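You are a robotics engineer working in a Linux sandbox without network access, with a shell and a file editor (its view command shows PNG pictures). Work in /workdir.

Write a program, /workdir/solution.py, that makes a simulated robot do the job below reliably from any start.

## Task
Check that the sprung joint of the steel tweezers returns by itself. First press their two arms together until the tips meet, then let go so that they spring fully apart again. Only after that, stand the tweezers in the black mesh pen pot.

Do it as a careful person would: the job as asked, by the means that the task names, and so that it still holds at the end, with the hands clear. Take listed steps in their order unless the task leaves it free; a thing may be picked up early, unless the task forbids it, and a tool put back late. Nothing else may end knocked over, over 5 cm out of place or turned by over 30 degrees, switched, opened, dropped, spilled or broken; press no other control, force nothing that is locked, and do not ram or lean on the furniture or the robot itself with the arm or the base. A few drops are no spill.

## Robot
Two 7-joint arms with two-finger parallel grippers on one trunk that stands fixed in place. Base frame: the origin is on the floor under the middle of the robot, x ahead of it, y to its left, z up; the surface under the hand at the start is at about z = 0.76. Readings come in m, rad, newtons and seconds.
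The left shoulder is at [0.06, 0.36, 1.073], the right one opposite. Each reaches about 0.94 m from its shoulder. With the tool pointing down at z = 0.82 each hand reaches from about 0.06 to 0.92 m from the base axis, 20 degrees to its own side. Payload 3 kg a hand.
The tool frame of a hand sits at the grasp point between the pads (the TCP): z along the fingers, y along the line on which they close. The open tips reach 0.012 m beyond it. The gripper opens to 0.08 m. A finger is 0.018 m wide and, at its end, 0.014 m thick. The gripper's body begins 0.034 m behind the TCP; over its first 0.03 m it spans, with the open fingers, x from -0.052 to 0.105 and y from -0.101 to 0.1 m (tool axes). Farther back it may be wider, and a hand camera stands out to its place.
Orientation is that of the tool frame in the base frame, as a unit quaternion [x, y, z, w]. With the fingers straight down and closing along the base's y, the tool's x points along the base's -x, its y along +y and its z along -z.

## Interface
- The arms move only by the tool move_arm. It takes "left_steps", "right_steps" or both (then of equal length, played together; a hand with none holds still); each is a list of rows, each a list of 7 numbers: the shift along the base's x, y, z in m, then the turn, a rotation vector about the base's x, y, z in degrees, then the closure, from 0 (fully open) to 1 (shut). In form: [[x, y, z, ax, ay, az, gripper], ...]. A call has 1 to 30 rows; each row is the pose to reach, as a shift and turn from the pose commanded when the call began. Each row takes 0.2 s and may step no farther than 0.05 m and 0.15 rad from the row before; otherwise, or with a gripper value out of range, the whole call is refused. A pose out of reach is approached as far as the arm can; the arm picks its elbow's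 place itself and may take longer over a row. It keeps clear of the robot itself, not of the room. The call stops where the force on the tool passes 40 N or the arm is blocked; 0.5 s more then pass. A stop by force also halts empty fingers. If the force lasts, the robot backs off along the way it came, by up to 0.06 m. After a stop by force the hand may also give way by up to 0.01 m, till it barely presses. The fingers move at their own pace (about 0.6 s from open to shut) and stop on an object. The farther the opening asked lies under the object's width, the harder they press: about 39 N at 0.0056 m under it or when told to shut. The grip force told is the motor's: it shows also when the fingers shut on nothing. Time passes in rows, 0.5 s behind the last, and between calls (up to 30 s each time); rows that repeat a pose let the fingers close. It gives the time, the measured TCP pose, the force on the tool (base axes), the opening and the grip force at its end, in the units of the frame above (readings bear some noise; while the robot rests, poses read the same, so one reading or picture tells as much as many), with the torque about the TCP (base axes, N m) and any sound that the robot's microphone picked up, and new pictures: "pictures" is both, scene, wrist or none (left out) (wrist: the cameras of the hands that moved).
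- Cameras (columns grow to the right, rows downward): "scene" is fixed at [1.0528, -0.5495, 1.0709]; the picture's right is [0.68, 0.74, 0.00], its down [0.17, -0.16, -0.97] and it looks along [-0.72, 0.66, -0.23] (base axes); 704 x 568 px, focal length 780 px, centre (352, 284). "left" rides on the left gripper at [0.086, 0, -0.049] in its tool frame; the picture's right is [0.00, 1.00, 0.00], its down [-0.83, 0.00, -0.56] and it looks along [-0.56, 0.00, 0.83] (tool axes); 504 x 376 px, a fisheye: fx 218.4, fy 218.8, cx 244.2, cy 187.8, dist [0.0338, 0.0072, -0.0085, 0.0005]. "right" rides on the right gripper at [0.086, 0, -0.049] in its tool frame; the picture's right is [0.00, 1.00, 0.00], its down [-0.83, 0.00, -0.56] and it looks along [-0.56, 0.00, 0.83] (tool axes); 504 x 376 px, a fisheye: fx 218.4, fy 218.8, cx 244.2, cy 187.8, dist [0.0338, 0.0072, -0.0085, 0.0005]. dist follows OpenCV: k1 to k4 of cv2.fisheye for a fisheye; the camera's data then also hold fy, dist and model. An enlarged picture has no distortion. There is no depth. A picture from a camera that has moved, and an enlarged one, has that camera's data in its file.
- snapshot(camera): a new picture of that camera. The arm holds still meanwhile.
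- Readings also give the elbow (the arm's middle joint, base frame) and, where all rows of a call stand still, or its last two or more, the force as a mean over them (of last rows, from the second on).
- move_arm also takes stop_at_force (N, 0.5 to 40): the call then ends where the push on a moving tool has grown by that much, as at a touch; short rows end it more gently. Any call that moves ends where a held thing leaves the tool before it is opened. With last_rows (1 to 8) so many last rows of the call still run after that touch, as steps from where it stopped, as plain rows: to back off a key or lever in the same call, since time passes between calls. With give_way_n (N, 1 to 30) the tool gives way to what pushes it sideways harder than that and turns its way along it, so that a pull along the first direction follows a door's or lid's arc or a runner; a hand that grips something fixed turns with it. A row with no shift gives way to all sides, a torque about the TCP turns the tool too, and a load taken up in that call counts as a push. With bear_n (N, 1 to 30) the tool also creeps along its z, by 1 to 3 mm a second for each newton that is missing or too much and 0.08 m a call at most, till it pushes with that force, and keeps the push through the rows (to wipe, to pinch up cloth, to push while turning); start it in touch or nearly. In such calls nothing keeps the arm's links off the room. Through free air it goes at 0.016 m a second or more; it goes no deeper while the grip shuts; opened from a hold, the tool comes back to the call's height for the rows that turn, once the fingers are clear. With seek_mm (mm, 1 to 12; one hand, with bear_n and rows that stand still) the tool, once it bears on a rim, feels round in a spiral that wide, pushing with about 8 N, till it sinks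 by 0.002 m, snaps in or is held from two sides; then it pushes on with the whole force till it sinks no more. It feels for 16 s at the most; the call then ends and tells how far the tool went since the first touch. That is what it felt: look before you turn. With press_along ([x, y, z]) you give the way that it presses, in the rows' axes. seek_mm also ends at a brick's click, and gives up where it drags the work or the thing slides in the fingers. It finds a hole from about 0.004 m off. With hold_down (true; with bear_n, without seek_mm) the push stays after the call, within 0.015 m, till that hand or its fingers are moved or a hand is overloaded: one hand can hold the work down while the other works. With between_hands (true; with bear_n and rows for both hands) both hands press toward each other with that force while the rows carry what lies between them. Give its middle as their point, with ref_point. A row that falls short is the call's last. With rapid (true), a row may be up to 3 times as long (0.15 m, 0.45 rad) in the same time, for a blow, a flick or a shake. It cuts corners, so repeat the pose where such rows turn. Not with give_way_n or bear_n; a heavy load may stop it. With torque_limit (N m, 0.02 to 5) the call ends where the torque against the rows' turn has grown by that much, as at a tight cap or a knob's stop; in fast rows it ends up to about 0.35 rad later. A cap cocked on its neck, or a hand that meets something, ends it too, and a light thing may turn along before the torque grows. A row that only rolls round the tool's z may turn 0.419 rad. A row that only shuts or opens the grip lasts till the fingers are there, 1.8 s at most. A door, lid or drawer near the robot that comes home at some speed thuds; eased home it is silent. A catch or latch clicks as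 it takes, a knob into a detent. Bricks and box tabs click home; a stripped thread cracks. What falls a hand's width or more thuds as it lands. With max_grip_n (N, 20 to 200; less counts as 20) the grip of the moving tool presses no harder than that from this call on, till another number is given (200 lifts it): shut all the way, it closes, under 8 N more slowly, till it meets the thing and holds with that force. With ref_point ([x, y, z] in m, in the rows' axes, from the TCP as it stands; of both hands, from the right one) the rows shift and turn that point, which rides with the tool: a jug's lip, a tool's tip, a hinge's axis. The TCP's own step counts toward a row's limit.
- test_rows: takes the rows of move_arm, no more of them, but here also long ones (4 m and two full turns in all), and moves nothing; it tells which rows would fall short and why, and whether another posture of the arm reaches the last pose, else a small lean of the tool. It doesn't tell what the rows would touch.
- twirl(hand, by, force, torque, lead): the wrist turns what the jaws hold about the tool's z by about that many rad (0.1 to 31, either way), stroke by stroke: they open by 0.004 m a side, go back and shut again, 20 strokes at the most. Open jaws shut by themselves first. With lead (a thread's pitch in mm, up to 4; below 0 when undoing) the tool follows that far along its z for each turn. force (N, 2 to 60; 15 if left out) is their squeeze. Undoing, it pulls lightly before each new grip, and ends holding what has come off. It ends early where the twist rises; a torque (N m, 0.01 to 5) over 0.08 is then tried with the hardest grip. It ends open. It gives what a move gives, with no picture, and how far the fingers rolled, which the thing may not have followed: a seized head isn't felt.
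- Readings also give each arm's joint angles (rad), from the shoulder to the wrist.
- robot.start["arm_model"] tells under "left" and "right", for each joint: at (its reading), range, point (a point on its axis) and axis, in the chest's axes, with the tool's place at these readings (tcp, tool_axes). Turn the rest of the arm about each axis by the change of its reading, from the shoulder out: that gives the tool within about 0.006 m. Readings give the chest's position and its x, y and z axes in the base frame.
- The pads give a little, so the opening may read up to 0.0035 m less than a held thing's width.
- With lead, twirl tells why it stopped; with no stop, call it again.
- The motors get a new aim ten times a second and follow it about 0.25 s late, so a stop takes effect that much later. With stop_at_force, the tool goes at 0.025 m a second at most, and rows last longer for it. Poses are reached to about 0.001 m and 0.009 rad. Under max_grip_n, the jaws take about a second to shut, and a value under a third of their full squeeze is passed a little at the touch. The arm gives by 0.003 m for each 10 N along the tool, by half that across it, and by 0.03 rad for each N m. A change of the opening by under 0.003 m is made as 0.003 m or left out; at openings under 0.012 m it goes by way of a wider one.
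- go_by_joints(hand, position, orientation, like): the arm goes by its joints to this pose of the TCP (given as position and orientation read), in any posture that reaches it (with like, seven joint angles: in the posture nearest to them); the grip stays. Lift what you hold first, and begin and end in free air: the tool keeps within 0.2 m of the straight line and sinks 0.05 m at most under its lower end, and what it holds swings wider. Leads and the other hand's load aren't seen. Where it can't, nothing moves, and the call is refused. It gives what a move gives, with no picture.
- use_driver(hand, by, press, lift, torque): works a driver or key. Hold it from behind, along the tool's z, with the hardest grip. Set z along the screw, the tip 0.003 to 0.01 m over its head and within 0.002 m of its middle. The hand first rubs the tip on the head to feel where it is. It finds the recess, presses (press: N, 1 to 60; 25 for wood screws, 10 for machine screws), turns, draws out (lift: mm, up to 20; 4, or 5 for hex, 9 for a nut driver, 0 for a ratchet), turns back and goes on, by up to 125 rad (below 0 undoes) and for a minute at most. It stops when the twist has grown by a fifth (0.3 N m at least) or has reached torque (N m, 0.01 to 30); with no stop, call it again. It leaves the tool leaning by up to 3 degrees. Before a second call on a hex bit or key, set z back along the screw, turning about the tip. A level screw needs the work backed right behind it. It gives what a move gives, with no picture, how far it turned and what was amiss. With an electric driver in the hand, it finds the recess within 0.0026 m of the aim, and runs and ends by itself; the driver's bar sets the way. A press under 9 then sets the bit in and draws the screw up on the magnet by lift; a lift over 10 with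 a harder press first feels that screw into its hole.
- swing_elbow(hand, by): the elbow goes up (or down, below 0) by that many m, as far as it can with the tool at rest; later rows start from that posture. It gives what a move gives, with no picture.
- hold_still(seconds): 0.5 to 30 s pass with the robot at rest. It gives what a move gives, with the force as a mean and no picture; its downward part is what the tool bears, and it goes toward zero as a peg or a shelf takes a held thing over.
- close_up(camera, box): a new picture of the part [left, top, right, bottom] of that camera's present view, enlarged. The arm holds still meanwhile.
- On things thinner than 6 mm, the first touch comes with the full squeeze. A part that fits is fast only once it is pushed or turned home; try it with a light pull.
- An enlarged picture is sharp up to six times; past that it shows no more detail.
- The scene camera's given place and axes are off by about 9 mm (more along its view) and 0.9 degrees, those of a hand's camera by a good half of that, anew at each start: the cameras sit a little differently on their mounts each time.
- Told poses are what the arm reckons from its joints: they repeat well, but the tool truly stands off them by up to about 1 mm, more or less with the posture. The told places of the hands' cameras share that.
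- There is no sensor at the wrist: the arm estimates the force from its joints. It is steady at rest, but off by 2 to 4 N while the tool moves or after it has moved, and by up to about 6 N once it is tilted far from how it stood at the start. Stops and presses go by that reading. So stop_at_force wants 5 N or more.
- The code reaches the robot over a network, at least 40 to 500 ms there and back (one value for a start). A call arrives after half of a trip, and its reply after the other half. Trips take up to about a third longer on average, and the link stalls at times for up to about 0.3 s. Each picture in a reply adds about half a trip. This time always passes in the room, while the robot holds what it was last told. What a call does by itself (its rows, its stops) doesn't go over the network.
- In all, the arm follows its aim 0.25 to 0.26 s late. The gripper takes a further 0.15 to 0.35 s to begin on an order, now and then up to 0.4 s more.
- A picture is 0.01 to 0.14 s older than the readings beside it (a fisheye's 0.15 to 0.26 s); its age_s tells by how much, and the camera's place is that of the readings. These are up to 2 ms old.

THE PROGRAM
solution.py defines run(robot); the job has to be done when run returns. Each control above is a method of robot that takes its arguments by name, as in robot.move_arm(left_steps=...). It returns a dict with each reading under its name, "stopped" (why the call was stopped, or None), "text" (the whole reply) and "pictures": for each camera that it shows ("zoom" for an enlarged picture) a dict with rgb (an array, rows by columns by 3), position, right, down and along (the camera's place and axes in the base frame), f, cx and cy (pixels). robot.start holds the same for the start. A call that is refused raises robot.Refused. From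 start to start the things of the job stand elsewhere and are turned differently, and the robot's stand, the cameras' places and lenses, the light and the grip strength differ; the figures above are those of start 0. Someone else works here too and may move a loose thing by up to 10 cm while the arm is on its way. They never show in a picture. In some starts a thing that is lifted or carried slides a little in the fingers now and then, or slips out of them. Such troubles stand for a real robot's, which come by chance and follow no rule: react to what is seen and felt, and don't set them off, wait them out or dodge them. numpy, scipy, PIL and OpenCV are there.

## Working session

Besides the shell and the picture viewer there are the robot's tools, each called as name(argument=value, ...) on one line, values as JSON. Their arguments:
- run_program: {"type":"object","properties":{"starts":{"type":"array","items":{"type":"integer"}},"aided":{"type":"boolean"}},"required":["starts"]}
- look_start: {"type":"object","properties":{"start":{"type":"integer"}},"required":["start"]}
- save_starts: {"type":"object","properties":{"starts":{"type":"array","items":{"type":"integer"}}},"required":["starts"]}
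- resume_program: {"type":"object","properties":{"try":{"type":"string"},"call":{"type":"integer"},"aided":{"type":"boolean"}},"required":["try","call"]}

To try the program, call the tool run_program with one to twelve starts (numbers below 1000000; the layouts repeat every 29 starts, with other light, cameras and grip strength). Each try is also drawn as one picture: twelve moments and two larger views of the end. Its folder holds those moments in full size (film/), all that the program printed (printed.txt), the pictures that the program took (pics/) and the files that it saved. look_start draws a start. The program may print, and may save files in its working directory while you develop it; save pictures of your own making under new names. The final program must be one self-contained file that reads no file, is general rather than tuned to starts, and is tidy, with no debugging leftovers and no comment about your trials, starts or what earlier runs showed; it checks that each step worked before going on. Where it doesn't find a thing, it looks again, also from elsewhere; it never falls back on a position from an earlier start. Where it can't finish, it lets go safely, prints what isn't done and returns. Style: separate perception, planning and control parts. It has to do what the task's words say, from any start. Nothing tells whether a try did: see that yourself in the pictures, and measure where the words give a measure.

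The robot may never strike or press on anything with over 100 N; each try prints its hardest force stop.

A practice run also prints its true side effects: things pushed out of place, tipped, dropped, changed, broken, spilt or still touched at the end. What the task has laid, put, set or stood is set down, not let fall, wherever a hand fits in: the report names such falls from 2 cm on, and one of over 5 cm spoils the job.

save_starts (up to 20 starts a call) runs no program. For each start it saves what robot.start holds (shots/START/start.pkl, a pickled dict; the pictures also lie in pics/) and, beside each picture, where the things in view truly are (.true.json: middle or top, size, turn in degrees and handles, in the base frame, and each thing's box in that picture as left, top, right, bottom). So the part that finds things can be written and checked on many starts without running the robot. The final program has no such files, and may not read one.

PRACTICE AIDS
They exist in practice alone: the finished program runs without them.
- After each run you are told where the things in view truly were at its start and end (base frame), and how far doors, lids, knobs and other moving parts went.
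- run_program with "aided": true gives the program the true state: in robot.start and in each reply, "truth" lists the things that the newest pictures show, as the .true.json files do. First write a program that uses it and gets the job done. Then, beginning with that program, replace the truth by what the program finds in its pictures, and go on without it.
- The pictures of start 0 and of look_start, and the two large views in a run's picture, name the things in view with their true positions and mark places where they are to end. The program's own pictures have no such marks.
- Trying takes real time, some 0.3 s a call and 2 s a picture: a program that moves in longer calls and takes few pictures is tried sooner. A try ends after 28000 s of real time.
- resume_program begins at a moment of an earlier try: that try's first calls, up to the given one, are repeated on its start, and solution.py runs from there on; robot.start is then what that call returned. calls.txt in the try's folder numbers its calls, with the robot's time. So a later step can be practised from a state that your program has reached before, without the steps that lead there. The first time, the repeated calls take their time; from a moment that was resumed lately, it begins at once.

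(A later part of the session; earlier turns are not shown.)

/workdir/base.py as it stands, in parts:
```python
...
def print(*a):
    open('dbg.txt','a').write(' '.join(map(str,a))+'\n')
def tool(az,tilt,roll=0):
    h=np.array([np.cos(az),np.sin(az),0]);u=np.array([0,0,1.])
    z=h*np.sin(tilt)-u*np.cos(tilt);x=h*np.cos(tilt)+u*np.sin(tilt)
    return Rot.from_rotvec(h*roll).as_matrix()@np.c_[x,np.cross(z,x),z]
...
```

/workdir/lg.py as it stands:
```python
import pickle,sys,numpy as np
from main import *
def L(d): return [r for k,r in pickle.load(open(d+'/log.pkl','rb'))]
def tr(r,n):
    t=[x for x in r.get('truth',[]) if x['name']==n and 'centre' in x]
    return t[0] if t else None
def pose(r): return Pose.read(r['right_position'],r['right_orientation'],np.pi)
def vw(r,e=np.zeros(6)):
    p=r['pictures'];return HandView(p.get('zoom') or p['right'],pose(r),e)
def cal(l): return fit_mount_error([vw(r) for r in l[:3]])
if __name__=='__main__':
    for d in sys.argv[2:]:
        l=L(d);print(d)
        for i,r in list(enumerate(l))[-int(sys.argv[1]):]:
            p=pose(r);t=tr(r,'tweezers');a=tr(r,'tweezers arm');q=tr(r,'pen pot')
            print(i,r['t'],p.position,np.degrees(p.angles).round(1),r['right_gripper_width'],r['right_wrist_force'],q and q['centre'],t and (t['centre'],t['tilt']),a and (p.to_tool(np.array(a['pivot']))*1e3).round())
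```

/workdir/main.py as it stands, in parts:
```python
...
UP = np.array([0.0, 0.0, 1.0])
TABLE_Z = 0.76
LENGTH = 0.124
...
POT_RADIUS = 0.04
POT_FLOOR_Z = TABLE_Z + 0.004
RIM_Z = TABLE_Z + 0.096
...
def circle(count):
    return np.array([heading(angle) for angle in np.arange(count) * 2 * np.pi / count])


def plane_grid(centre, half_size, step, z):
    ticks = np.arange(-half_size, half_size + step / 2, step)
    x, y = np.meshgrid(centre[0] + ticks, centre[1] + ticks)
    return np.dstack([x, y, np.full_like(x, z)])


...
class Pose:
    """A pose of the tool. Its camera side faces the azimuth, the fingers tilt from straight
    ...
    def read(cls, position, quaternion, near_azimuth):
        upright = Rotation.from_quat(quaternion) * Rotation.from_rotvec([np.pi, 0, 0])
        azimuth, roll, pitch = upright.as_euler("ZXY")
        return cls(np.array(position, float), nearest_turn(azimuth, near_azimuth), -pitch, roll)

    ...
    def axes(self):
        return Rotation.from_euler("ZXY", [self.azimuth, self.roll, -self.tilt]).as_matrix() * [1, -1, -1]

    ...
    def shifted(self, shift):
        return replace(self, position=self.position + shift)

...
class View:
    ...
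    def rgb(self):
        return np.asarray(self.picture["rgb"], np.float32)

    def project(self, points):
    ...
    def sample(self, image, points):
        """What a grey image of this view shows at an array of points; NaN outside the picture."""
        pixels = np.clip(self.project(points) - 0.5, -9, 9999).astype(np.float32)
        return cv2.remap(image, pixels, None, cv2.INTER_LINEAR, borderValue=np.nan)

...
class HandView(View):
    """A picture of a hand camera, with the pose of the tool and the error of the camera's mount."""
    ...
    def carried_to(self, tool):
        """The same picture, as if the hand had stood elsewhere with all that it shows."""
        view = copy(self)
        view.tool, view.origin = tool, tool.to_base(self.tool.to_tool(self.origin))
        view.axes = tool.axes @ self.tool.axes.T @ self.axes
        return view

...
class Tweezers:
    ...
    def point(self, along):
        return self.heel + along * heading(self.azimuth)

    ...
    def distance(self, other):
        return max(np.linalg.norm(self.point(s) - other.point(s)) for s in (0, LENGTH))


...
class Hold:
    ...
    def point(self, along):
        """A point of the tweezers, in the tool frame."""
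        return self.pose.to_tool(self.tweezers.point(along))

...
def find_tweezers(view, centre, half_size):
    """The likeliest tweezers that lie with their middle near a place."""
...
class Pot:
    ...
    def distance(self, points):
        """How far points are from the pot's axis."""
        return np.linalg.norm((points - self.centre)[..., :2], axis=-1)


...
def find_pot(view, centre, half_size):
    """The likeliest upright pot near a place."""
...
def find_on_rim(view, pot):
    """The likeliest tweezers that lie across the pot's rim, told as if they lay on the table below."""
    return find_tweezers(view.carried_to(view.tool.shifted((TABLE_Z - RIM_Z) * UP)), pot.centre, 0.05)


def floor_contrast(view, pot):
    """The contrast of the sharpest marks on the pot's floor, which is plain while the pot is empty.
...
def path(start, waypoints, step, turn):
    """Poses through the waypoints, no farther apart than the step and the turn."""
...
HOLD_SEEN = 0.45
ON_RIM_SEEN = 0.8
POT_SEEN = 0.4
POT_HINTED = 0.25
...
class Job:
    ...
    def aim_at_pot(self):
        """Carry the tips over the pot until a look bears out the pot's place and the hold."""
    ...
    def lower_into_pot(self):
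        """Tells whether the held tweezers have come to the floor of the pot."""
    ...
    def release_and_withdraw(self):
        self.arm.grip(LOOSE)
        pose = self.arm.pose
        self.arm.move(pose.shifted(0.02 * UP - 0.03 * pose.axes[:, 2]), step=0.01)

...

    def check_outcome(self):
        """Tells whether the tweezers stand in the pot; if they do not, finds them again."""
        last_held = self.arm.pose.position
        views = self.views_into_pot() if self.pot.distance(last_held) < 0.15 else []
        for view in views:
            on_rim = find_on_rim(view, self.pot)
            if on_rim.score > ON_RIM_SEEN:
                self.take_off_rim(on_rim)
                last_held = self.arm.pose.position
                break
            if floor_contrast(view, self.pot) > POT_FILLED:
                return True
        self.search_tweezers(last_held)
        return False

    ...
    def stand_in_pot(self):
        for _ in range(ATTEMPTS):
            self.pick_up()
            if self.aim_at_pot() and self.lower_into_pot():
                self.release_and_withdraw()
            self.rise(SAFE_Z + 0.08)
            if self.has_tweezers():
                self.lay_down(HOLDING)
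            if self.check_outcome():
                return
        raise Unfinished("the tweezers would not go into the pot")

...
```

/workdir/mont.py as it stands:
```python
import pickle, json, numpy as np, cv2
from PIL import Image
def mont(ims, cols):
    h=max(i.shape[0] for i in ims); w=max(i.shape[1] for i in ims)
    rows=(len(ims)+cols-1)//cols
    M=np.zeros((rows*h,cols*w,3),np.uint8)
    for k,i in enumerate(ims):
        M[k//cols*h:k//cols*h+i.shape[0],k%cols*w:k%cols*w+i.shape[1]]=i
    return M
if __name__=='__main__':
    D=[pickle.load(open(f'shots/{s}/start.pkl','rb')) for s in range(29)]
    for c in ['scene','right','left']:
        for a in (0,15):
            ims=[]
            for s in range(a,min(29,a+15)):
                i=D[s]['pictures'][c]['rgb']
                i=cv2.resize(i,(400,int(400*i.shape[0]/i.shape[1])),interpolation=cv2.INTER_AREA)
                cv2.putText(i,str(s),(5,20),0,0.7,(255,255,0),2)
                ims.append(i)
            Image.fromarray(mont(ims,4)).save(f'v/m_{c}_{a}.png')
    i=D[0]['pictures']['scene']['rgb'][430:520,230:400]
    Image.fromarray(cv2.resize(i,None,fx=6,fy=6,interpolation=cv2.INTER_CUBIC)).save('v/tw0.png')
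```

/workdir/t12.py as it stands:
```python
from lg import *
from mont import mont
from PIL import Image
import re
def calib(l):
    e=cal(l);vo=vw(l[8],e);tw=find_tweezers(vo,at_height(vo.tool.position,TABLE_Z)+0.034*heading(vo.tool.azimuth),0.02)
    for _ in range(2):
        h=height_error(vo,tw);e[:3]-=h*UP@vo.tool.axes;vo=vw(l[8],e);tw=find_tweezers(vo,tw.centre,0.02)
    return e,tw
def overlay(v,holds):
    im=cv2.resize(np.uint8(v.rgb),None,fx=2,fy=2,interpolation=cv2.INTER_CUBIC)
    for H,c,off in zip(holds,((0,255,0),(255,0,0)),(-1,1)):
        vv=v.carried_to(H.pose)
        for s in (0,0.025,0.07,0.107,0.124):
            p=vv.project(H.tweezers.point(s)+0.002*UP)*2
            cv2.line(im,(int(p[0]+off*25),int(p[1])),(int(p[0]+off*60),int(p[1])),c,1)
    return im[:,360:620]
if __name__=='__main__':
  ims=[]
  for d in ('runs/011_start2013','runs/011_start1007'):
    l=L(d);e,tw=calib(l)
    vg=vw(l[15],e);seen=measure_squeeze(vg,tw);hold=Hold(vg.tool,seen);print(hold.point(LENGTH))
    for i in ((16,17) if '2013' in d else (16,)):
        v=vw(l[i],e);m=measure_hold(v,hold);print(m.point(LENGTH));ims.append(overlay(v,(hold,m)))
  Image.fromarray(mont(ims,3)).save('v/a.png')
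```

View /workdir/v/a.png

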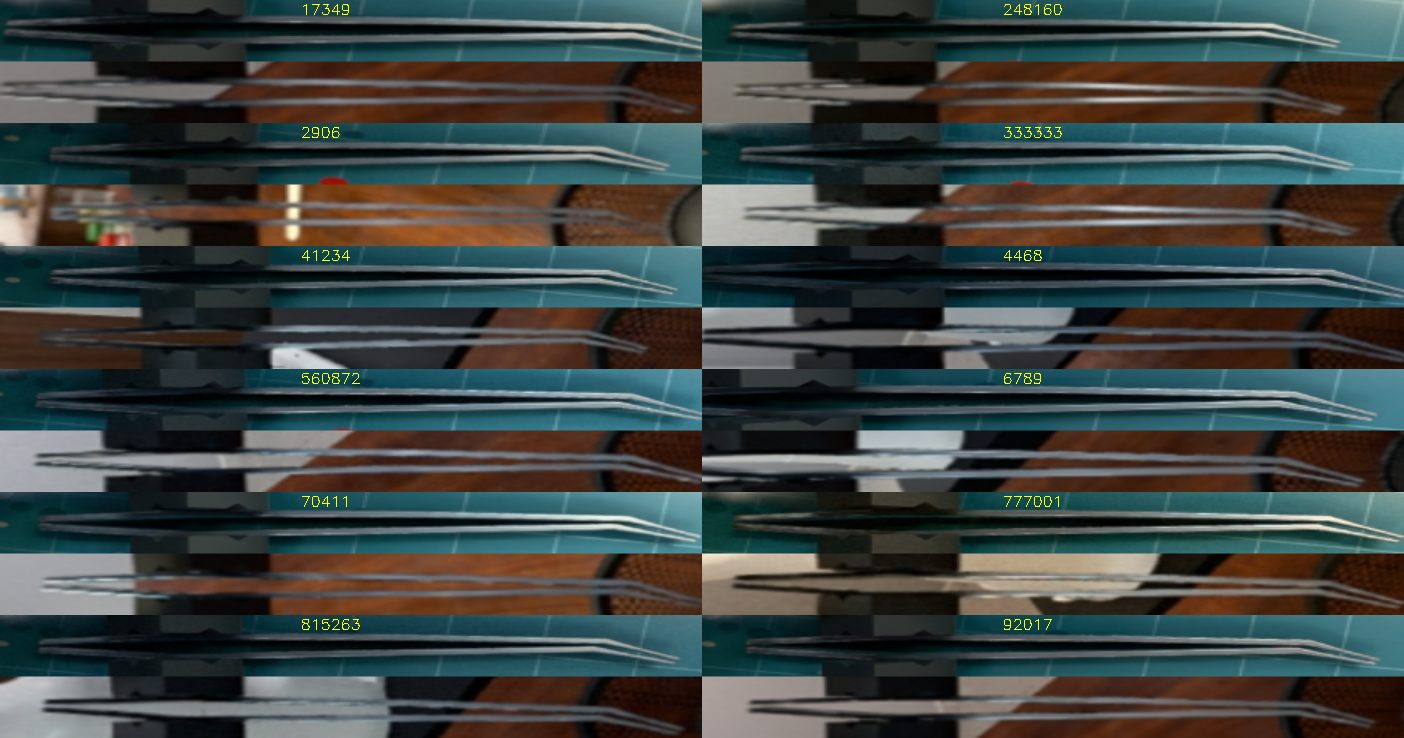

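run_program(starts=[29022,68031,145037,225560,304514,444326,522009,644444,725377,837764,899019,966681])

```text
start 29022: the program ran to its end; ended at 117 s after 73 calls; force stops 0; side effects: none; picture: runs/022_start29022/film.png
truly, at the start (base frame, m): tweezers arm middle [0.591, -0.066, 0.767], turned to -0.0 degrees (shut 0.0, open 4.0); tweezers middle [0.584, -0.056, 0.767], turned 0.0 degrees; pen pot top [0.226, 0.138, 0.764], turned 103.0 degrees; plywood disc middle [0.55, -0.25, 0.763], turned -50.0 degrees; hard rubber glue board middle [0.59, -0.06, 0.761], turned -88.0 degrees; plywood disc middle [0.68, -0.25, 0.763], turned -90.0 degrees; plastic grass tuft middle [0.677, 0.083, 0.769], turned -102.0 degrees; bulb tester switch middle [0.795, -0.24, 0.785], turned to -11.0 degrees (shut -11.0, open 11.0); glue gun trigger middle [0.806, 0.129, 0.776], turned to -0.0 degrees (shut 0.0, open 20.0); glue gun middle [0.796, 0.12, 0.776], turned -90.0 degrees; glue gun cord middle [0.829, 0.129, 0.774]; glue stick in the gun middle [0.824, 0.055, 0.774], slid to -0.0 (shut 0.0, open 0.045)
truly, at the end (base frame, m): tweezers arm middle [0.22, 0.137, 0.824], turned to -0.0 degrees (shut 0.0, open 4.0); tweezers middle [0.222, 0.146, 0.816], turned -70.0 degrees; pen pot top [0.226, 0.138, 0.764], turned 103.0 degrees; pen pot middle [0.226, 0.138, 0.809], turned 103.0 degrees; wide craft stick middle [0.613, 0.613, 0.761], turned -23.0 degrees
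truly, parts that move: tweezers arm turns from 0 (shut) to 4 (open) degrees: -0 at the start, -0 to 4.1 on the way, -0 at the end; bulb tester switch turns from -11 (shut) to 11 (open) degrees: -11 at the start, -11 to -11 on the way, -11 at the end; glue gun trigger turns from 0 (shut) to 20 (open) degrees: -0 at the start, -0 to -0 on the way, -0 at the end; glue stick in the gun slides from 0 (shut) to 45 (open) mm: -0 at the start, -0 to -0 on the way, -0 at the end; socket box switch turns from -11 (shut) to 11 (open) degrees: 11 at the start, 11 to 11 on the way, 11 at the end; glue gun switch slides from 0 (shut) to 6 (open) mm: -0 at the start, -0 to -0 on the way, -0 at the end
Not done: stand the tweezers in the pot (the tweezers lie across the rim and cannot be taken off).

start 68031: the program ran to its end; ended at 101 s after 64 calls; force stops 0; side effects: none; picture: runs/022_start68031/film.png
truly, at the start (base frame, m): tweezers arm middle [0.591, -0.166, 0.767], turned to -0.0 degrees (shut 0.0, open 4.0); tweezers middle [0.584, -0.156, 0.767], turned 0.0 degrees; pen pot top [0.298, -0.077, 0.764], turned 66.0 degrees; plastic grass tuft middle [0.677, -0.017, 0.769], turned -102.0 degrees; plywood disc middle [0.55, -0.35, 0.763], turned -50.0 degrees; hard rubber glue board middle [0.59, -0.16, 0.761], turned -88.0 degrees; plywood disc middle [0.68, -0.35, 0.763], turned -90.0 degrees; glue gun trigger middle [0.806, 0.029, 0.776], turned to -0.0 degrees (shut 0.0, open 20.0); glue gun middle [0.796, 0.02, 0.776], turned -90.0 degrees; pen pot middle [0.298, -0.077, 0.809], turned 66.0 degrees; glue gun cord middle [0.829, 0.029, 0.774]; glue stick in the gun middle [0.824, -0.045, 0.774], slid to -0.0 (shut 0.0, open 0.045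); bulb tester switch middle [0.795, -0.34, 0.785], turned to -11.0 degrees (shut -11.0, open 11.0)
truly, at the end (base frame, m): tweezers arm middle [0.293, -0.083, 0.823], turned to -0.0 degrees (shut 0.0, open 4.0); tweezers middle [0.296, -0.075, 0.815], turned -72.0 degrees; pen pot top [0.298, -0.077, 0.764], turned 66.0 degrees; pen pot middle [0.298, -0.077, 0.809], turned 66.0 degrees; hard rubber glue board middle [0.59, -0.16, 0.761], turned -88.0 degrees
truly, parts that move: tweezers arm turns from 0 (shut) to 4 (open) degrees: -0 at the start, -0 to 4.1 on the way, -0 at the end; glue gun trigger turns from 0 (shut) to 20 (open) degrees: -0 at the start, -0 to -0 on the way, -0 at the end; glue stick in the gun slides from 0 (shut) to 45 (open) mm: -0 at the start, -0 to -0 on the way, -0 at the end; bulb tester switch turns from -11 (shut) to 11 (open) degrees: -11 at the start, -11 to -11 on the way, -11 at the end; glue gun switch slides from 0 (shut) to 6 (open) mm: -0 at the start, -0 to -0 on the way, -0 at the end
Done: the tips met and sprang apart, and the tweezers stand in the pot.

start 145037: the program ran to its end; ended at 102 s after 66 calls; force stops 0; side effects: none; picture: runs/022_start145037/film.png
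truly, at the start (base frame, m): tweezers arm middle [0.641, -0.116, 0.767], turned to -0.0 degrees (shut 0.0, open 4.0); tweezers middle [0.634, -0.106, 0.767], turned 0.0 degrees; pen pot top [0.358, 0.336, 0.764], turned -12.0 degrees; pen pot middle [0.358, 0.336, 0.809], turned -12.0 degrees; plywood disc middle [0.6, -0.3, 0.763], turned -50.0 degrees; hard rubber glue board middle [0.64, -0.11, 0.761], turned -88.0 degrees; plywood disc middle [0.73, -0.3, 0.763], turned -90.0 degrees; plastic grass tuft middle [0.727, 0.033, 0.769], turned -102.0 degrees; glue gun switch middle [0.815, 0.058, 0.788], slid to -0.0 (shut 0.0, open 0.006); bulb tester switch middle [0.844, -0.29, 0.785], turned to -11.0 degrees (shut -11.0, open 11.0); glue gun trigger middle [0.856, 0.079, 0.776], turned to -0.0 degrees (shut 0.0, open 20.0); wide craft stick middle [0.664, 0.563, 0.761], turned -23.0 degrees; glue gun middle [0.846, 0.07, 0.776], turned -90.0 degrees; glue gun cord middle [0.879, 0.078, 0.774]
truly, at the end (base frame, m): tweezers arm middle [0.349, 0.349, 0.829], turned to -0.0 degrees (shut 0.0, open 4.0); tweezers middle [0.357, 0.352, 0.821], turned -132.0 degrees; pen pot top [0.358, 0.336, 0.764], turned -12.0 degrees; pen pot middle [0.358, 0.336, 0.809], turned -12.0 degrees; wood chip middle [0.722, 0.226, 0.761], turned -90.0 degrees
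truly, parts that move: tweezers arm turns from 0 (shut) to 4 (open) degrees: -0 at the start, -0 to 4.1 on the way, -0 at the end; glue gun switch slides from 0 (shut) to 6 (open) mm: -0 at the start, -0 to -0 on the way, -0 at the end; bulb tester switch turns from -11 (shut) to 11 (open) degrees: -11 at the start, -11 to -11 on the way, -11 at the end; glue gun trigger turns from 0 (shut) to 20 (open) degrees: -0 at the start, -0 to -0 on the way, -0 at the end; glue stick in the gun slides from 0 (shut) to 45 (open) mm: -0 at the start, -0 to -0 on the way, -0 at the end
Done: the tips met and sprang apart, and the tweezers stand in the pot.

start 225560: the program ran to its end; ended at 100 s after 69 calls; force stops 0; side effects: none; picture: runs/022_start225560/film.png
truly, at the start (base frame, m): tweezers arm middle [0.591, -0.166, 0.767], turned to -0.0 degrees (shut 0.0, open 4.0); tweezers middle [0.584, -0.156, 0.767], turned 0.0 degrees; pen pot top [0.502, 0.275, 0.764], turned 126.0 degrees; pen pot middle [0.502, 0.275, 0.809], turned 126.0 degrees; plywood disc middle [0.55, -0.35, 0.763], turned -50.0 degrees; plywood disc middle [0.68, -0.35, 0.763], turned -90.0 degrees; plastic grass tuft middle [0.677, -0.017, 0.769], turned -102.0 degrees; glue gun switch middle [0.765, 0.008, 0.788], slid to -0.0 (shut 0.0, open 0.006); bulb tester switch middle [0.794, -0.34, 0.785], turned to -11.0 degrees (shut -11.0, open 11.0); glue gun trigger middle [0.806, 0.029, 0.776], turned to -0.0 degrees (shut 0.0, open 20.0); glue gun middle [0.796, 0.02, 0.776], turned -90.0 degrees; hard rubber glue board middle [0.59, -0.16, 0.761], turned -88.0 degrees; glue gun cord middle [0.829, 0.028, 0.774]; glue stick in the gun middle [0.824, -0.045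, 0.774], slid to -0.0 (shut 0.0, open 0.045); bulb tester cord middle [0.948, -0.362, 0.808]
truly, at the end (base frame, m): tweezers arm middle [0.498, 0.299, 0.832], turned to -0.0 degrees (shut 0.0, open 4.0); tweezers middle [0.506, 0.295, 0.824], turned 175.0 degrees; pen pot top [0.502, 0.275, 0.764], turned 126.0 degrees; pen pot middle [0.502, 0.275, 0.809], turned 126.0 degrees; wide craft stick middle [0.614, 0.513, 0.761], turned -23.0 degrees; plastic grass tuft middle [0.677, -0.017, 0.769], turned -102.0 degrees; glue gun switch middle [0.765, 0.008, 0.788], slid to -0.0 (shut 0.0, open 0.006); glue gun trigger middle [0.806, 0.029, 0.776], turned to -0.0 degrees (shut 0.0, open 20.0)
truly, parts that move: tweezers arm turns from 0 (shut) to 4 (open) degrees: -0 at the start, -0 to 4.1 on the way, -0 at the end; glue gun switch slides from 0 (shut) to 6 (open) mm: -0 at the start, -0 to -0 on the way, -0 at the end; bulb tester switch turns from -11 (shut) to 11 (open) degrees: -11 at the start, -11 to -11 on the way, -11 at the end; glue gun trigger turns from 0 (shut) to 20 (open) degrees: -0 at the start, -0 to -0 on the way, -0 at the end; glue stick in the gun slides from 0 (shut) to 45 (open) mm: -0 at the start, -0 to -0 on the way, -0 at the end
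Done: the tips met and sprang apart, and the tweezers stand in the pot.

start 304514: the program ran to its end; ended at 113 s after 68 calls; force stops 0; side effects: none; picture: runs/022_start304514/film.png
truly, at the start (base frame, m): tweezers arm middle [0.591, -0.166, 0.767], turned to -0.0 degrees (shut 0.0, open 4.0); tweezers middle [0.584, -0.156, 0.767], turned 0.0 degrees; pen pot top [0.318, -0.005, 0.764], turned 157.0 degrees; plywood disc middle [0.55, -0.35, 0.763], turned -50.0 degrees; plywood disc middle [0.68, -0.35, 0.763], turned -90.0 degrees; hard rubber glue board middle [0.59, -0.16, 0.761], turned -88.0 degrees; pen pot middle [0.318, -0.005, 0.809], turned 157.0 degrees; plastic grass tuft middle [0.677, -0.017, 0.769], turned -102.0 degrees; glue gun switch middle [0.765, 0.008, 0.788], slid to -0.0 (shut 0.0, open 0.006); bulb tester switch middle [0.795, -0.34, 0.785], turned to -11.0 degrees (shut -11.0, open 11.0); glue gun trigger middle [0.806, 0.029, 0.776], turned to -0.0 degrees (shut 0.0, open 20.0); glue gun middle [0.796, 0.02, 0.776], turned -90.0 degrees; glue gun cord middle [0.829, 0.029, 0.774]; glue stick in the gun middle [0.824, -0.045, 0.774], slid to -0.0 (shut 0.0, open 0.045)
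truly, at the end (base frame, m): tweezers arm middle [0.294, -0.002, 0.835], turned to -0.0 degrees (shut 0.0, open 4.0); tweezers middle [0.294, 0.006, 0.826], turned -79.0 degrees; pen pot top [0.318, -0.005, 0.764], turned 157.0 degrees; pen pot middle [0.318, -0.005, 0.809], turned 157.0 degrees; hard rubber glue board middle [0.59, -0.16, 0.761], turned -88.0 degrees
truly, parts that move: tweezers arm turns from 0 (shut) to 4 (open) degrees: -0 at the start, -0 to 4.1 on the way, -0 at the end; glue gun switch slides from 0 (shut) to 6 (open) mm: -0 at the start, -0 to -0 on the way, -0 at the end; bulb tester switch turns from -11 (shut) to 11 (open) degrees: -11 at the start, -11 to -11 on the way, -11 at the end; glue gun trigger turns from 0 (shut) to 20 (open) degrees: -0 at the start, -0 to -0 on the way, -0 at the end; glue stick in the gun slides from 0 (shut) to 45 (open) mm: -0 at the start, -0 to -0 on the way, -0 at the end
Done: the tips met and sprang apart, and the tweezers stand in the pot.

start 444326: the program ran to its end; ended at 105 s after 65 calls; force stops 0; side effects: none; picture: runs/022_start444326/film.png
truly, at the start (base frame, m): tweezers arm middle [0.591, -0.166, 0.767], turned to -0.0 degrees (shut 0.0, open 4.0); tweezers middle [0.584, -0.156, 0.767], turned 0.0 degrees; pen pot top [0.276, 0.044, 0.764], turned -132.0 degrees; glue gun switch middle [0.765, 0.008, 0.788], slid to -0.0 (shut 0.0, open 0.006); plastic grass tuft middle [0.677, -0.017, 0.769], turned -102.0 degrees; plywood disc middle [0.55, -0.35, 0.763], turned -50.0 degrees; glue gun trigger middle [0.806, 0.029, 0.776], turned to -0.0 degrees (shut 0.0, open 20.0); glue gun middle [0.796, 0.02, 0.776], turned -90.0 degrees; glue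 gun cord middle [0.829, 0.029, 0.774]; glue stick in the gun middle [0.824, -0.045, 0.774], slid to -0.0 (shut 0.0, open 0.045); plywood disc middle [0.68, -0.35, 0.763], turned -90.0 degrees; hard rubber glue board middle [0.59, -0.16, 0.761], turned -88.0 degrees; bulb tester switch middle [0.795, -0.34, 0.785], turned to -11.0 degrees (shut -11.0, open 11.0)
truly, at the end (base frame, m): tweezers arm middle [0.25, 0.043, 0.833], turned to -0.0 degrees (shut 0.0, open 4.0); tweezers middle [0.255, 0.051, 0.826], turned -107.0 degrees; pen pot top [0.276, 0.044, 0.764], turned -132.0 degrees; pen pot middle [0.276, 0.044, 0.809], turned -132.0 degrees
truly, parts that move: tweezers arm turns from 0 (shut) to 4 (open) degrees: -0 at the start, -0 to 4.1 on the way, -0 at the end; glue gun switch slides from 0 (shut) to 6 (open) mm: -0 at the start, -0 to -0 on the way, -0 at the end; glue gun trigger turns from 0 (shut) to 20 (open) degrees: -0 at the start, -0 to -0 on the way, -0 at the end; glue stick in the gun slides from 0 (shut) to 45 (open) mm: -0 at the start, -0 to -0 on the way, -0 at the end; bulb tester switch turns from -11 (shut) to 11 (open) degrees: -11 at the start, -11 to -11 on the way, -11 at the end
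Done: the tips met and sprang apart, and the tweezers stand in the pot.

start 522009: the program ran to its end; ended at 126 s after 64 calls; force stops 0; side effects: none; picture: runs/022_start522009/film.png
truly, at the start (base frame, m): tweezers arm middle [0.641, -0.116, 0.767], turned to -0.0 degrees (shut 0.0, open 4.0); tweezers middle [0.634, -0.106, 0.767], turned 0.0 degrees; pen pot top [0.5, 0.059, 0.764], turned 176.0 degrees; pen pot middle [0.5, 0.059, 0.809], turned 176.0 degrees; plywood disc middle [0.6, -0.3, 0.763], turned -50.0 degrees; hard rubber glue board middle [0.64, -0.11, 0.761], turned -88.0 degrees; plywood disc middle [0.73, -0.3, 0.763], turned -90.0 degrees; plastic grass tuft middle [0.727, 0.033, 0.769], turned -102.0 degrees; bulb tester switch middle [0.844, -0.29, 0.785], turned to -11.0 degrees (shut -11.0, open 11.0); glue gun trigger middle [0.856, 0.079, 0.776], turned to -0.0 degrees (shut 0.0, open 20.0)
truly, at the end (base frame, m): tweezers arm middle [0.486, 0.071, 0.832], turned to -0.0 degrees (shut 0.0, open 4.0); tweezers middle [0.491, 0.077, 0.823], turned -109.0 degrees; pen pot top [0.5, 0.059, 0.764], turned 176.0 degrees; pen pot middle [0.5, 0.059, 0.809], turned 176.0 degrees; plastic grass tuft middle [0.727, 0.033, 0.769], turned -102.0 degrees; hard rubber glue board middle [0.64, -0.11, 0.761], turned -88.0 degrees; glue gun switch middle [0.815, 0.058, 0.788], slid to -0.0 (shut 0.0, open 0.006)
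truly, parts that move: tweezers arm turns from 0 (shut) to 4 (open) degrees: -0 at the start, -0 to 4.1 on the way, -0 at the end; bulb tester switch turns from -11 (shut) to 11 (open) degrees: -11 at the start, -11 to -11 on the way, -11 at the end; glue gun trigger turns from 0 (shut) to 20 (open) degrees: -0 at the start, -0 to -0 on the way, -0 at the end; glue stick in the gun slides from 0 (shut) to 45 (open) mm: -0 at the start, -0 to -0 on the way, -0 at the end; glue gun switch slides from 0 (shut) to 6 (open) mm: -0 at the start, -0 to -0 on the way, -0 at the end
Done: the tips met and sprang apart, and the tweezers stand in the pot.

start 644444: the program ran to its end; ended at 93 s after 73 calls; force stops 0; side effects: none; picture: runs/022_start644444/film.png
truly, at the start (base frame, m): tweezers arm middle [0.641, -0.066, 0.767], turned to -0.0 degrees (shut 0.0, open 4.0); tweezers middle [0.634, -0.056, 0.767], turned 0.0 degrees; pen pot top [0.572, 0.258, 0.764], turned 48.0 degrees; pen pot middle [0.572, 0.258, 0.809], turned 48.0 degrees; plywood disc middle [0.6, -0.25, 0.763], turned -50.0 degrees; hard rubber glue board middle [0.64, -0.06, 0.761], turned -88.0 degrees; plywood disc middle [0.73, -0.25, 0.763], turned -90.0 degrees; plastic grass tuft middle [0.727, 0.083, 0.769], turned -102.0 degrees; glue gun switch middle [0.815, 0.108, 0.788], slid to -0.0 (shut 0.0, open 0.006); bulb tester switch middle [0.844, -0.24, 0.785], turned to -11.0 degrees (shut -11.0, open 11.0); glue gun trigger middle [0.856, 0.129, 0.776], turned to -0.0 degrees (shut 0.0, open 20.0); glue gun middle [0.846, 0.12, 0.776], turned -90.0 degrees; glue gun cord middle [0.879, 0.128, 0.774]
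truly, at the end (base frame, m): tweezers arm middle [0.586, 0.278, 0.835], turned to -0.0 degrees (shut 0.0, open 4.0); tweezers middle [0.593, 0.274, 0.826], turned 157.0 degrees; pen pot top [0.572, 0.258, 0.764], turned 48.0 degrees; pen pot middle [0.572, 0.258, 0.809], turned 48.0 degrees; wood chip middle [0.678, 0.292, 0.761], turned -90.0 degrees; wood chip middle [0.722, 0.276, 0.761], turned -90.0 degrees; wood chip middle [0.736, 0.277, 0.761], turned -90.0 degrees; plastic grass tuft middle [0.727, 0.083, 0.769], turned -102.0 degrees; glue gun switch middle [0.815, 0.108, 0.788], slid to -0.0 (shut 0.0, open 0.006); glue gun trigger middle [0.856, 0.129, 0.776], turned to -0.0 degrees (shut 0.0, open 20.0); hard rubber glue board middle [0.64, -0.06, 0.761], turned -88.0 degrees; glue gun middle [0.846, 0.12, 0.776], turned -90.0 degrees; glue gun cord middle [0.879, 0.128, 0.774]; glue stick in the gun middle [0.874, 0.055, 0.774], slid to -0.0 (shut 0.0, open 0.045); wide craft stick middle [0.664, 0.613, 0.761], turned -23.0 degrees
truly, parts that move: tweezers arm turns from 0 (shut) to 4 (open) degrees: -0 at the start, -0 to 4.1 on the way, -0 at the end; glue gun switch slides from 0 (shut) to 6 (open) mm: -0 at the start, -0 to -0 on the way, -0 at the end; bulb tester switch turns from -11 (shut) to 11 (open) degrees: -11 at the start, -11 to -11 on the way, -11 at the end; glue gun trigger turns from 0 (shut) to 20 (open) degrees: -0 at the start, -0 to -0 on the way, -0 at the end; glue stick in the gun slides from 0 (shut) to 45 (open) mm: -0 at the start, -0 to -0 on the way, -0 at the end
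Done: the tips met and sprang apart, and the tweezers stand in the pot.

start 725377: the program ran to its end; ended at 114 s after 65 calls; force stops 0; side effects: none; picture: runs/022_start725377/film.png
truly, at the start (base frame, m): tweezers arm middle [0.591, -0.166, 0.767], turned to -0.0 degrees (shut 0.0, open 4.0); tweezers middle [0.584, -0.156, 0.767], turned 0.0 degrees; pen pot top [0.399, 0.235, 0.764], turned 29.0 degrees; plastic grass tuft middle [0.677, -0.017, 0.769], turned -102.0 degrees; glue gun trigger middle [0.806, 0.029, 0.776], turned to -0.0 degrees (shut 0.0, open 20.0); plywood disc middle [0.55, -0.35, 0.763], turned -50.0 degrees; glue gun middle [0.796, 0.02, 0.776], turned -90.0 degrees; glue gun cord middle [0.829, 0.029, 0.774]; pen pot middle [0.399, 0.235, 0.809], turned 29.0 degrees; plywood disc middle [0.68, -0.35, 0.763], turned -90.0 degrees; glue stick in the gun middle [0.824, -0.045, 0.774], slid to -0.0 (shut 0.0, open 0.045); hard rubber glue board middle [0.59, -0.16, 0.761], turned -88.0 degrees; bulb tester switch middle [0.795, -0.34, 0.785], turned to -11.0 degrees (shut -11.0, open 11.0)
truly, at the end (base frame, m): tweezers arm middle [0.383, 0.252, 0.834], turned to -0.0 degrees (shut 0.0, open 4.0); tweezers middle [0.388, 0.257, 0.825], turned -121.0 degrees; pen pot top [0.399, 0.235, 0.764], turned 29.0 degrees; pen pot middle [0.399, 0.235, 0.809], turned 29.0 degrees; wide craft stick middle [0.613, 0.513, 0.761], turned -23.0 degrees
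truly, parts that move: tweezers arm turns from 0 (shut) to 4 (open) degrees: -0 at the start, -0 to 4.1 on the way, -0 at the end; glue gun trigger turns from 0 (shut) to 20 (open) degrees: -0 at the start, -0 to -0 on the way, -0 at the end; glue stick in the gun slides from 0 (shut) to 45 (open) mm: -0 at the start, -0 to -0 on the way, -0 at the end; bulb tester switch turns from -11 (shut) to 11 (open) degrees: -11 at the start, -11 to -11 on the way, -11 at the end; socket box switch turns from -11 (shut) to 11 (open) degrees: 11 at the start, 11 to 11 on the way, 11 at the end; glue gun switch slides from 0 (shut) to 6 (open) mm: -0 at the start, -0 to -0 on the way, -0 at the end
Done: the tips met and sprang apart, and the tweezers stand in the pot.

start 837764: the program ran to its end; ended at 97 s after 71 calls; force stops 0; side effects: none; picture: runs/022_start837764/film.png
truly, at the start (base frame, m): tweezers arm middle [0.591, -0.066, 0.767], turned to -0.0 degrees (shut 0.0, open 4.0); tweezers middle [0.584, -0.056, 0.767], turned 0.0 degrees; pen pot top [0.384, 0.284, 0.764], turned 99.0 degrees; pen pot middle [0.384, 0.284, 0.809], turned 99.0 degrees; plywood disc middle [0.55, -0.25, 0.763], turned -50.0 degrees; plastic grass tuft middle [0.677, 0.083, 0.769], turned -102.0 degrees; hard rubber glue board middle [0.59, -0.06, 0.761], turned -88.0 degrees; plywood disc middle [0.68, -0.25, 0.763], turned -90.0 degrees; bulb tester switch middle [0.794, -0.24, 0.785], turned to -11.0 degrees (shut -11.0, open 11.0); glue gun trigger middle [0.806, 0.129, 0.776], turned to -0.0 degrees (shut 0.0, open 20.0); glue gun middle [0.796, 0.12, 0.776], turned -90.0 degrees; glue gun cord middle [0.829, 0.128, 0.774]; glue stick in the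 gun middle [0.824, 0.055, 0.774], slid to -0.0 (shut 0.0, open 0.045); wide craft stick middle [0.614, 0.613, 0.761], turned -23.0 degrees; bulb tester cord middle [0.948, -0.262, 0.808]
truly, at the end (base frame, m): tweezers arm middle [0.369, 0.301, 0.832], turned to -0.0 degrees (shut 0.0, open 4.0); tweezers middle [0.378, 0.304, 0.824], turned -139.0 degrees; pen pot top [0.384, 0.284, 0.764], turned 99.0 degrees; pen pot middle [0.384, 0.284, 0.809], turned 99.0 degrees; wide craft stick middle [0.614, 0.613, 0.761], turned -23.0 degrees
truly, parts that move: tweezers arm turns from 0 (shut) to 4 (open) degrees: -0 at the start, -0 to 4.1 on the way, -0 at the end; bulb tester switch turns from -11 (shut) to 11 (open) degrees: -11 at the start, -11 to -11 on the way, -11 at the end; glue gun trigger turns from 0 (shut) to 20 (open) degrees: -0 at the start, -0 to -0 on the way, -0 at the end; glue stick in the gun slides from 0 (shut) to 45 (open) mm: -0 at the start, -0 to -0 on the way, -0 at the end; socket box switch turns from -11 (shut) to 11 (open) degrees: 11 at the start, 11 to 11 on the way, 11 at the end; glue gun switch slides from 0 (shut) to 6 (open) mm: -0 at the start, -0 to -0 on the way, -0 at the end
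Done: the tips met and sprang apart, and the tweezers stand in the pot.

start 899019: the program ran to its end; ended at 96 s after 64 calls; force stops 0; side effects: none; picture: runs/022_start899019/film.png
truly, at the start (base frame, m): tweezers arm middle [0.591, -0.116, 0.767], turned to -0.0 degrees (shut 0.0, open 4.0); tweezers middle [0.584, -0.106, 0.767], turned 0.0 degrees; pen pot top [0.419, 0.072, 0.764], turned -34.0 degrees; plywood disc middle [0.55, -0.3, 0.763], turned -50.0 degrees; pen pot middle [0.419, 0.072, 0.809], turned -34.0 degrees; plywood disc middle [0.68, -0.3, 0.763], turned -90.0 degrees; plastic grass tuft middle [0.677, 0.033, 0.769], turned -102.0 degrees; hard rubber glue board middle [0.59, -0.11, 0.761], turned -88.0 degrees; glue gun switch middle [0.765, 0.058, 0.788], slid to -0.0 (shut 0.0, open 0.006); glue gun trigger middle [0.806, 0.079, 0.776], turned to -0.0 degrees (shut 0.0, open 20.0); bulb tester switch middle [0.794, -0.29, 0.785], turned to -11.0 degrees (shut -11.0, open 11.0); glue gun middle [0.796, 0.07, 0.776], turned -90.0 degrees; glue gun cord middle [0.829, 0.078, 0.774]; glue stick in the gun middle [0.824, 0.005, 0.774], slid to -0.0 (shut 0.0, open 0.045)
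truly, at the end (base frame, m): tweezers arm middle [0.409, 0.073, 0.823], turned to -0.0 degrees (shut 0.0, open 4.0); tweezers middle [0.418, 0.073, 0.815], turned -142.0 degrees; pen pot top [0.419, 0.072, 0.764], turned -34.0 degrees; pen pot middle [0.419, 0.072, 0.809], turned -34.0 degrees; plastic grass tuft middle [0.677, 0.033, 0.769], turned -102.0 degrees; hard rubber glue board middle [0.59, -0.11, 0.761], turned -88.0 degrees; glue gun switch middle [0.765, 0.058, 0.788], slid to -0.0 (shut 0.0, open 0.006)
truly, parts that move: tweezers arm turns from 0 (shut) to 4 (open) degrees: -0 at the start, -0 to 4.1 on the way, -0 at the end; glue gun switch slides from 0 (shut) to 6 (open) mm: -0 at the start, -0 to -0 on the way, -0 at the end; glue gun trigger turns from 0 (shut) to 20 (open) degrees: -0 at the start, -0 to -0 on the way, -0 at the end; bulb tester switch turns from -11 (shut) to 11 (open) degrees: -11 at the start, -11 to -11 on the way, -11 at the end; glue stick in the gun slides from 0 (shut) to 45 (open) mm: -0 at the start, -0 to -0 on the way, -0 at the end
Done: the tips met and sprang apart, and the tweezers stand in the pot.

start 966681: the program ran to its end; ended at 104 s after 65 calls; force stops 0; side effects: none; picture: runs/022_start966681/film.png
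truly, at the start (base frame, m): tweezers arm middle [0.591, -0.066, 0.767], turned to -0.0 degrees (shut 0.0, open 4.0); tweezers middle [0.584, -0.056, 0.767], turned 0.0 degrees; pen pot top [0.318, 0.035, 0.764], turned 96.0 degrees; plywood disc middle [0.55, -0.25, 0.763], turned -50.0 degrees; plywood disc middle [0.68, -0.25, 0.763], turned -90.0 degrees; plastic grass tuft middle [0.677, 0.083, 0.769], turned -102.0 degrees; bulb tester switch middle [0.794, -0.24, 0.785], turned to -11.0 degrees (shut -11.0, open 11.0); hard rubber glue board middle [0.59, -0.06, 0.761], turned -88.0 degrees; pen pot middle [0.318, 0.035, 0.809], turned 96.0 degrees; glue gun trigger middle [0.806, 0.129, 0.776], turned to -0.0 degrees (shut 0.0, open 20.0); glue gun middle [0.796, 0.12, 0.776], turned -90.0 degrees; glue gun cord middle [0.829, 0.128, 0.774]; glue stick in the gun middle [0.824, 0.055, 0.774], slid to -0.0 (shut 0.0, open 0.045); bulb tester cord middle [0.948, -0.262, 0.808]
truly, at the end (base frame, m): tweezers arm middle [0.308, 0.033, 0.824], turned to -0.0 degrees (shut 0.0, open 4.0); tweezers middle [0.313, 0.042, 0.818], turned -92.0 degrees; pen pot top [0.318, 0.035, 0.764], turned 95.0 degrees; pen pot middle [0.318, 0.035, 0.809], turned 95.0 degrees; hard rubber glue board middle [0.59, -0.06, 0.761], turned -88.0 degrees; wide craft stick middle [0.614, 0.613, 0.761], turned -23.0 degrees
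truly, parts that move: tweezers arm turns from 0 (shut) to 4 (open) degrees: -0 at the start, -0 to 4.1 on the way, -0 at the end; bulb tester switch turns from -11 (shut) to 11 (open) degrees: -11 at the start, -11 to -11 on the way, -11 at the end; glue gun trigger turns from 0 (shut) to 20 (open) degrees: -0 at the start, -0 to -0 on the way, -0 at the end; glue stick in the gun slides from 0 (shut) to 45 (open) mm: -0 at the start, -0 to -0 on the way, -0 at the end; socket box switch turns from -11 (shut) to 11 (open) degrees: 11 at the start, 11 to 11 on the way, 11 at the end; glue gun switch slides from 0 (shut) to 6 (open) mm: -0 at the start, -0 to -0 on the way, -0 at the end
Done: the tips met and sprang apart, and the tweezers stand in the pot.
```

```bash
cd /workdir && cat > t25.py <<'E'
import glob,json,cv2,numpy as np,sys
from PIL import Image
from main import *
from mont import mont
def load(p):
    j=json.load(open(p[:-4]+'.json'));j['rgb']=np.array(Image.open(p).convert('RGB'));return j
def view(p):
    return HandView(load(p),Pose(np.array([0,0,3.0]),0.0),np.zeros(6))
HandView.hides=lambda s,p:False
if __name__=='__main__':
    v=view(sorted(glob.glob('runs/022_start29022/pics/*zoom.png'))[-1])
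    pot=find_pot(v,np.array([0.226,0.138,0.76]),0.03);t=find_on_rim(v,pot);print(pot,t,pot.distance(t.centre),floor_contrast(v,pot))
    im=np.uint8(v.rgb).copy()
    for s in np.linspace(0,LENGTH,7): cv2.circle(im,tuple(int(x) for x in v.project(t.point(s)+(RIM_Z-TABLE_Z)*UP)),4,(0,255,0),1)
    Image.fromarray(cv2.resize(im,None,fx=0.7,fy=0.7)).save('v/a.png')
E
python3 t25.py
```

```text
Pot(centre=array([0.22766725, 0.137395  , 0.76      ]), score=0.64726322889328) Tweezers(heel=array([0.20366477, 0.24743415, 0.7655    ]), azimuth=np.float64(4.71697809444719), lie=0, score=0.8248882102320084, squeeze=np.float64(0.0)) 0.053575779839192726 0.17779362201690674
```

View /workdir/v/a.png

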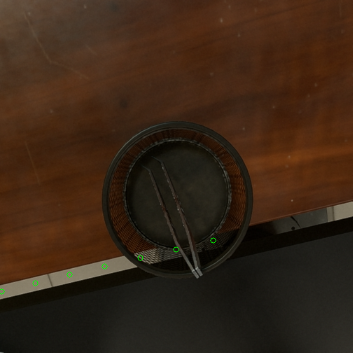

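```bash
cd /workdir && python3 - <<'E'
s=open('main.py').read()
def rep(a,b):
    global s
    assert s.count(a)==1,a
    s=s.replace(a,b)
rep('''    """The likeliest tweezers that lie across the pot's rim, told as if they lay on the table below."""
    return find_tweezers(view.carried_to(view.tool.shifted((TABLE_Z - RIM_Z) * UP)), pot.centre, 0.05)
''','''    """The likeliest tweezers that are balanced across the pot's rim, told as if they lay on the table below."""
    found = find_tweezers(view.carried_to(view.tool.shifted((TABLE_Z - RIM_Z) * UP)), pot.centre, 0.035)
    return found if pot.distance(found.centre) < POT_RADIUS else replace(found, score=0.0)
''')
rep("ON_RIM_SEEN = 0.8\n","ON_RIM_SEEN = 0.85\n")
rep('''    def check_outcome(self):
        """Tells whether the tweezers stand in the pot; if they do not, finds them again."""
''','''    def check_outcome(self, set_down):
        """Tells whether the tweezers stand in the pot; if they do not, finds them again.

        Unless they were set down on its floor, they may also have fallen across its rim."""
''')
rep('''            on_rim = find_on_rim(view, self.pot)
            if on_rim.score > ON_RIM_SEEN:
''','''            on_rim = None if set_down else find_on_rim(view, self.pot)
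            if on_rim and on_rim.score > ON_RIM_SEEN:
''')
rep('''            if self.aim_at_pot() and self.lower_into_pot():
                self.release_and_withdraw()
''','''            set_down = self.aim_at_pot() and self.lower_into_pot()
            if set_down:
                self.release_and_withdraw()
''')
rep("            if self.check_outcome():","            if self.check_outcome(set_down):")
open('main.py','w').write(s)
E
awk 'length>120' main.py; python3 - <<'E'
from t25 import *
import pickle
out=[]
for d in sorted(glob.glob('runs/02[12]_start*/')):
    v=view(sorted(glob.glob(d+'pics/*zoom.png'))[-1]);c=v.origin+v.axes[:,2]*(RIM_Z-v.origin[2])/v.axes[2,2]
    pot=find_pot(v,c,0.08);out.append((round(find_on_rim(v,pot).score,2),round(floor_contrast(v,pot),2)))
print(out)
print(max(find_on_rim(V[0],p).score for d,V,p,f in pickle.load(open('finals3.pkl','rb'))))
from t12 import calib,L,vw
l=L('runs/018_start14');e=calib(l)[0]
print([round(find_on_rim(vw(l[i],e),Pot(np.array([0.318,-0.005,0.76]),1)).score,2) for i in (33,34,35)])
E
```

```text
[(0.38, 0.08), (0.62, 0.25), (0.2, 0.29), (0.38, 0.11), (0.0, 0.05), (0.0, 0.17), (0.41, 0.29), (0.16, 0.12), (0.33, 0.25), (0.27, 0.1), (0.25, 0.2), (0.0, 0.11), (0.47, 0.12), (0.41, 0.15), (0.0, 0.18), (0.0, 0.09), (0.19, 0.04), (0.0, 0.14), (0.16, 0.32), (0.32, 0.21), (0.0, 0.1), (0.18, 0.13), (0.35, 0.14), (0.29, 0.16)]
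0.6493371040754172
[0.97, 0.97, 0.97]
```

```bash
cd /workdir && cat > t26.py <<'E'
from t25 import *
import pickle,os
if not os.path.exists('finals4.pkl'):
    D=pickle.load(open('finals3.pkl','rb'))
    for d in sorted(glob.glob('runs/02[12]_start*/')):
        v=view(sorted(glob.glob(d+'pics/*zoom.png'))[-1]);c=v.origin+v.axes[:,2]*(RIM_Z-v.origin[2])/v.axes[2,2]
        D.append((d,[v],find_pot(v,c,0.08),True))
    pickle.dump(D,open('finals4.pkl','wb'))
D=pickle.load(open('finals4.pkl','rb'))
def fc(view,pot,R,Rm,s1,s2):
    floor = plane_grid(pot.centre, POT_RADIUS, 0.0005, POT_FLOOR_Z)
    mouth = floor + (view.origin - floor) * (RIM_Z - POT_FLOOR_Z) / (view.origin[2] - POT_FLOOR_Z)
    m=(pot.distance(floor)<R)&(pot.distance(mouth)<Rm)
    if m.mean() < 0.05: return None
    grey = np.nan_to_num(view.sample(np.log(view.rgb.mean(2) + 10), floor))
    gy,gx=np.gradient(cv2.GaussianBlur(grey,(0,0),s1));x,y,_=np.moveaxis(floor-pot.centre,-1,0)
    marks=np.abs(x*gy-y*gx)/(np.hypot(x,y)+1e-6)
    return np.percentile(cv2.GaussianBlur(marks,(0,0),s2)[m],99)*1000
for p in ((0.025,0.029,1,2),(0.03,0.031,1,2),(0.032,0.032,1,2),(0.032,0.032,0.7,2),(0.034,0.033,1,2)):
    R=[(f,fc(V[0],q,*p),d) for d,V,q,f in D];R=[r for r in R if r[1]]
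    print(p,'empty',np.round(sorted(r[1] for r in R if not r[0])[-5:],1),'full',np.round(sorted(r[1] for r in R if r[0])[:8],1))
print(sorted((round(r[1]),r[2]) for r in R if r[0])[:4])
E
python3 t26.py
```

```text
(0.025, 0.029, 1, 2) empty [18.8 19.  19.  19.  21.4] full [33.  34.4 34.4 37.9 39.3 50.2 50.3 50.6]
(0.03, 0.031, 1, 2) empty [17.7 18.  18.6 19.  19.3] full [32.3 35.2 40.2 46.9 47.9 53.7 58.5 59.4]
(0.032, 0.032, 1, 2) empty [18.1 18.1 18.3 18.7 19.7] full [33.1 39.3 41.5 48.5 49.1 58.4 59.6 61.6]
(0.032, 0.032, 0.7, 2) empty [19.6 19.7 20.  20.2 21.6] full [40.  43.3 47.6 52.5 55.7 66.5 69.7 71.9]
(0.034, 0.033, 1, 2) empty [18.9 19.1 19.4 19.8 20.4] full [35.4 43.6 44.8 52.5 53.9 59.7 59.8 63.3]
[(35, 'runs/011_start1007'), (44, 'runs/011_start84521'), (45, 'runs/014_start8#54'), (52, 'runs/022_start444326/')]
```

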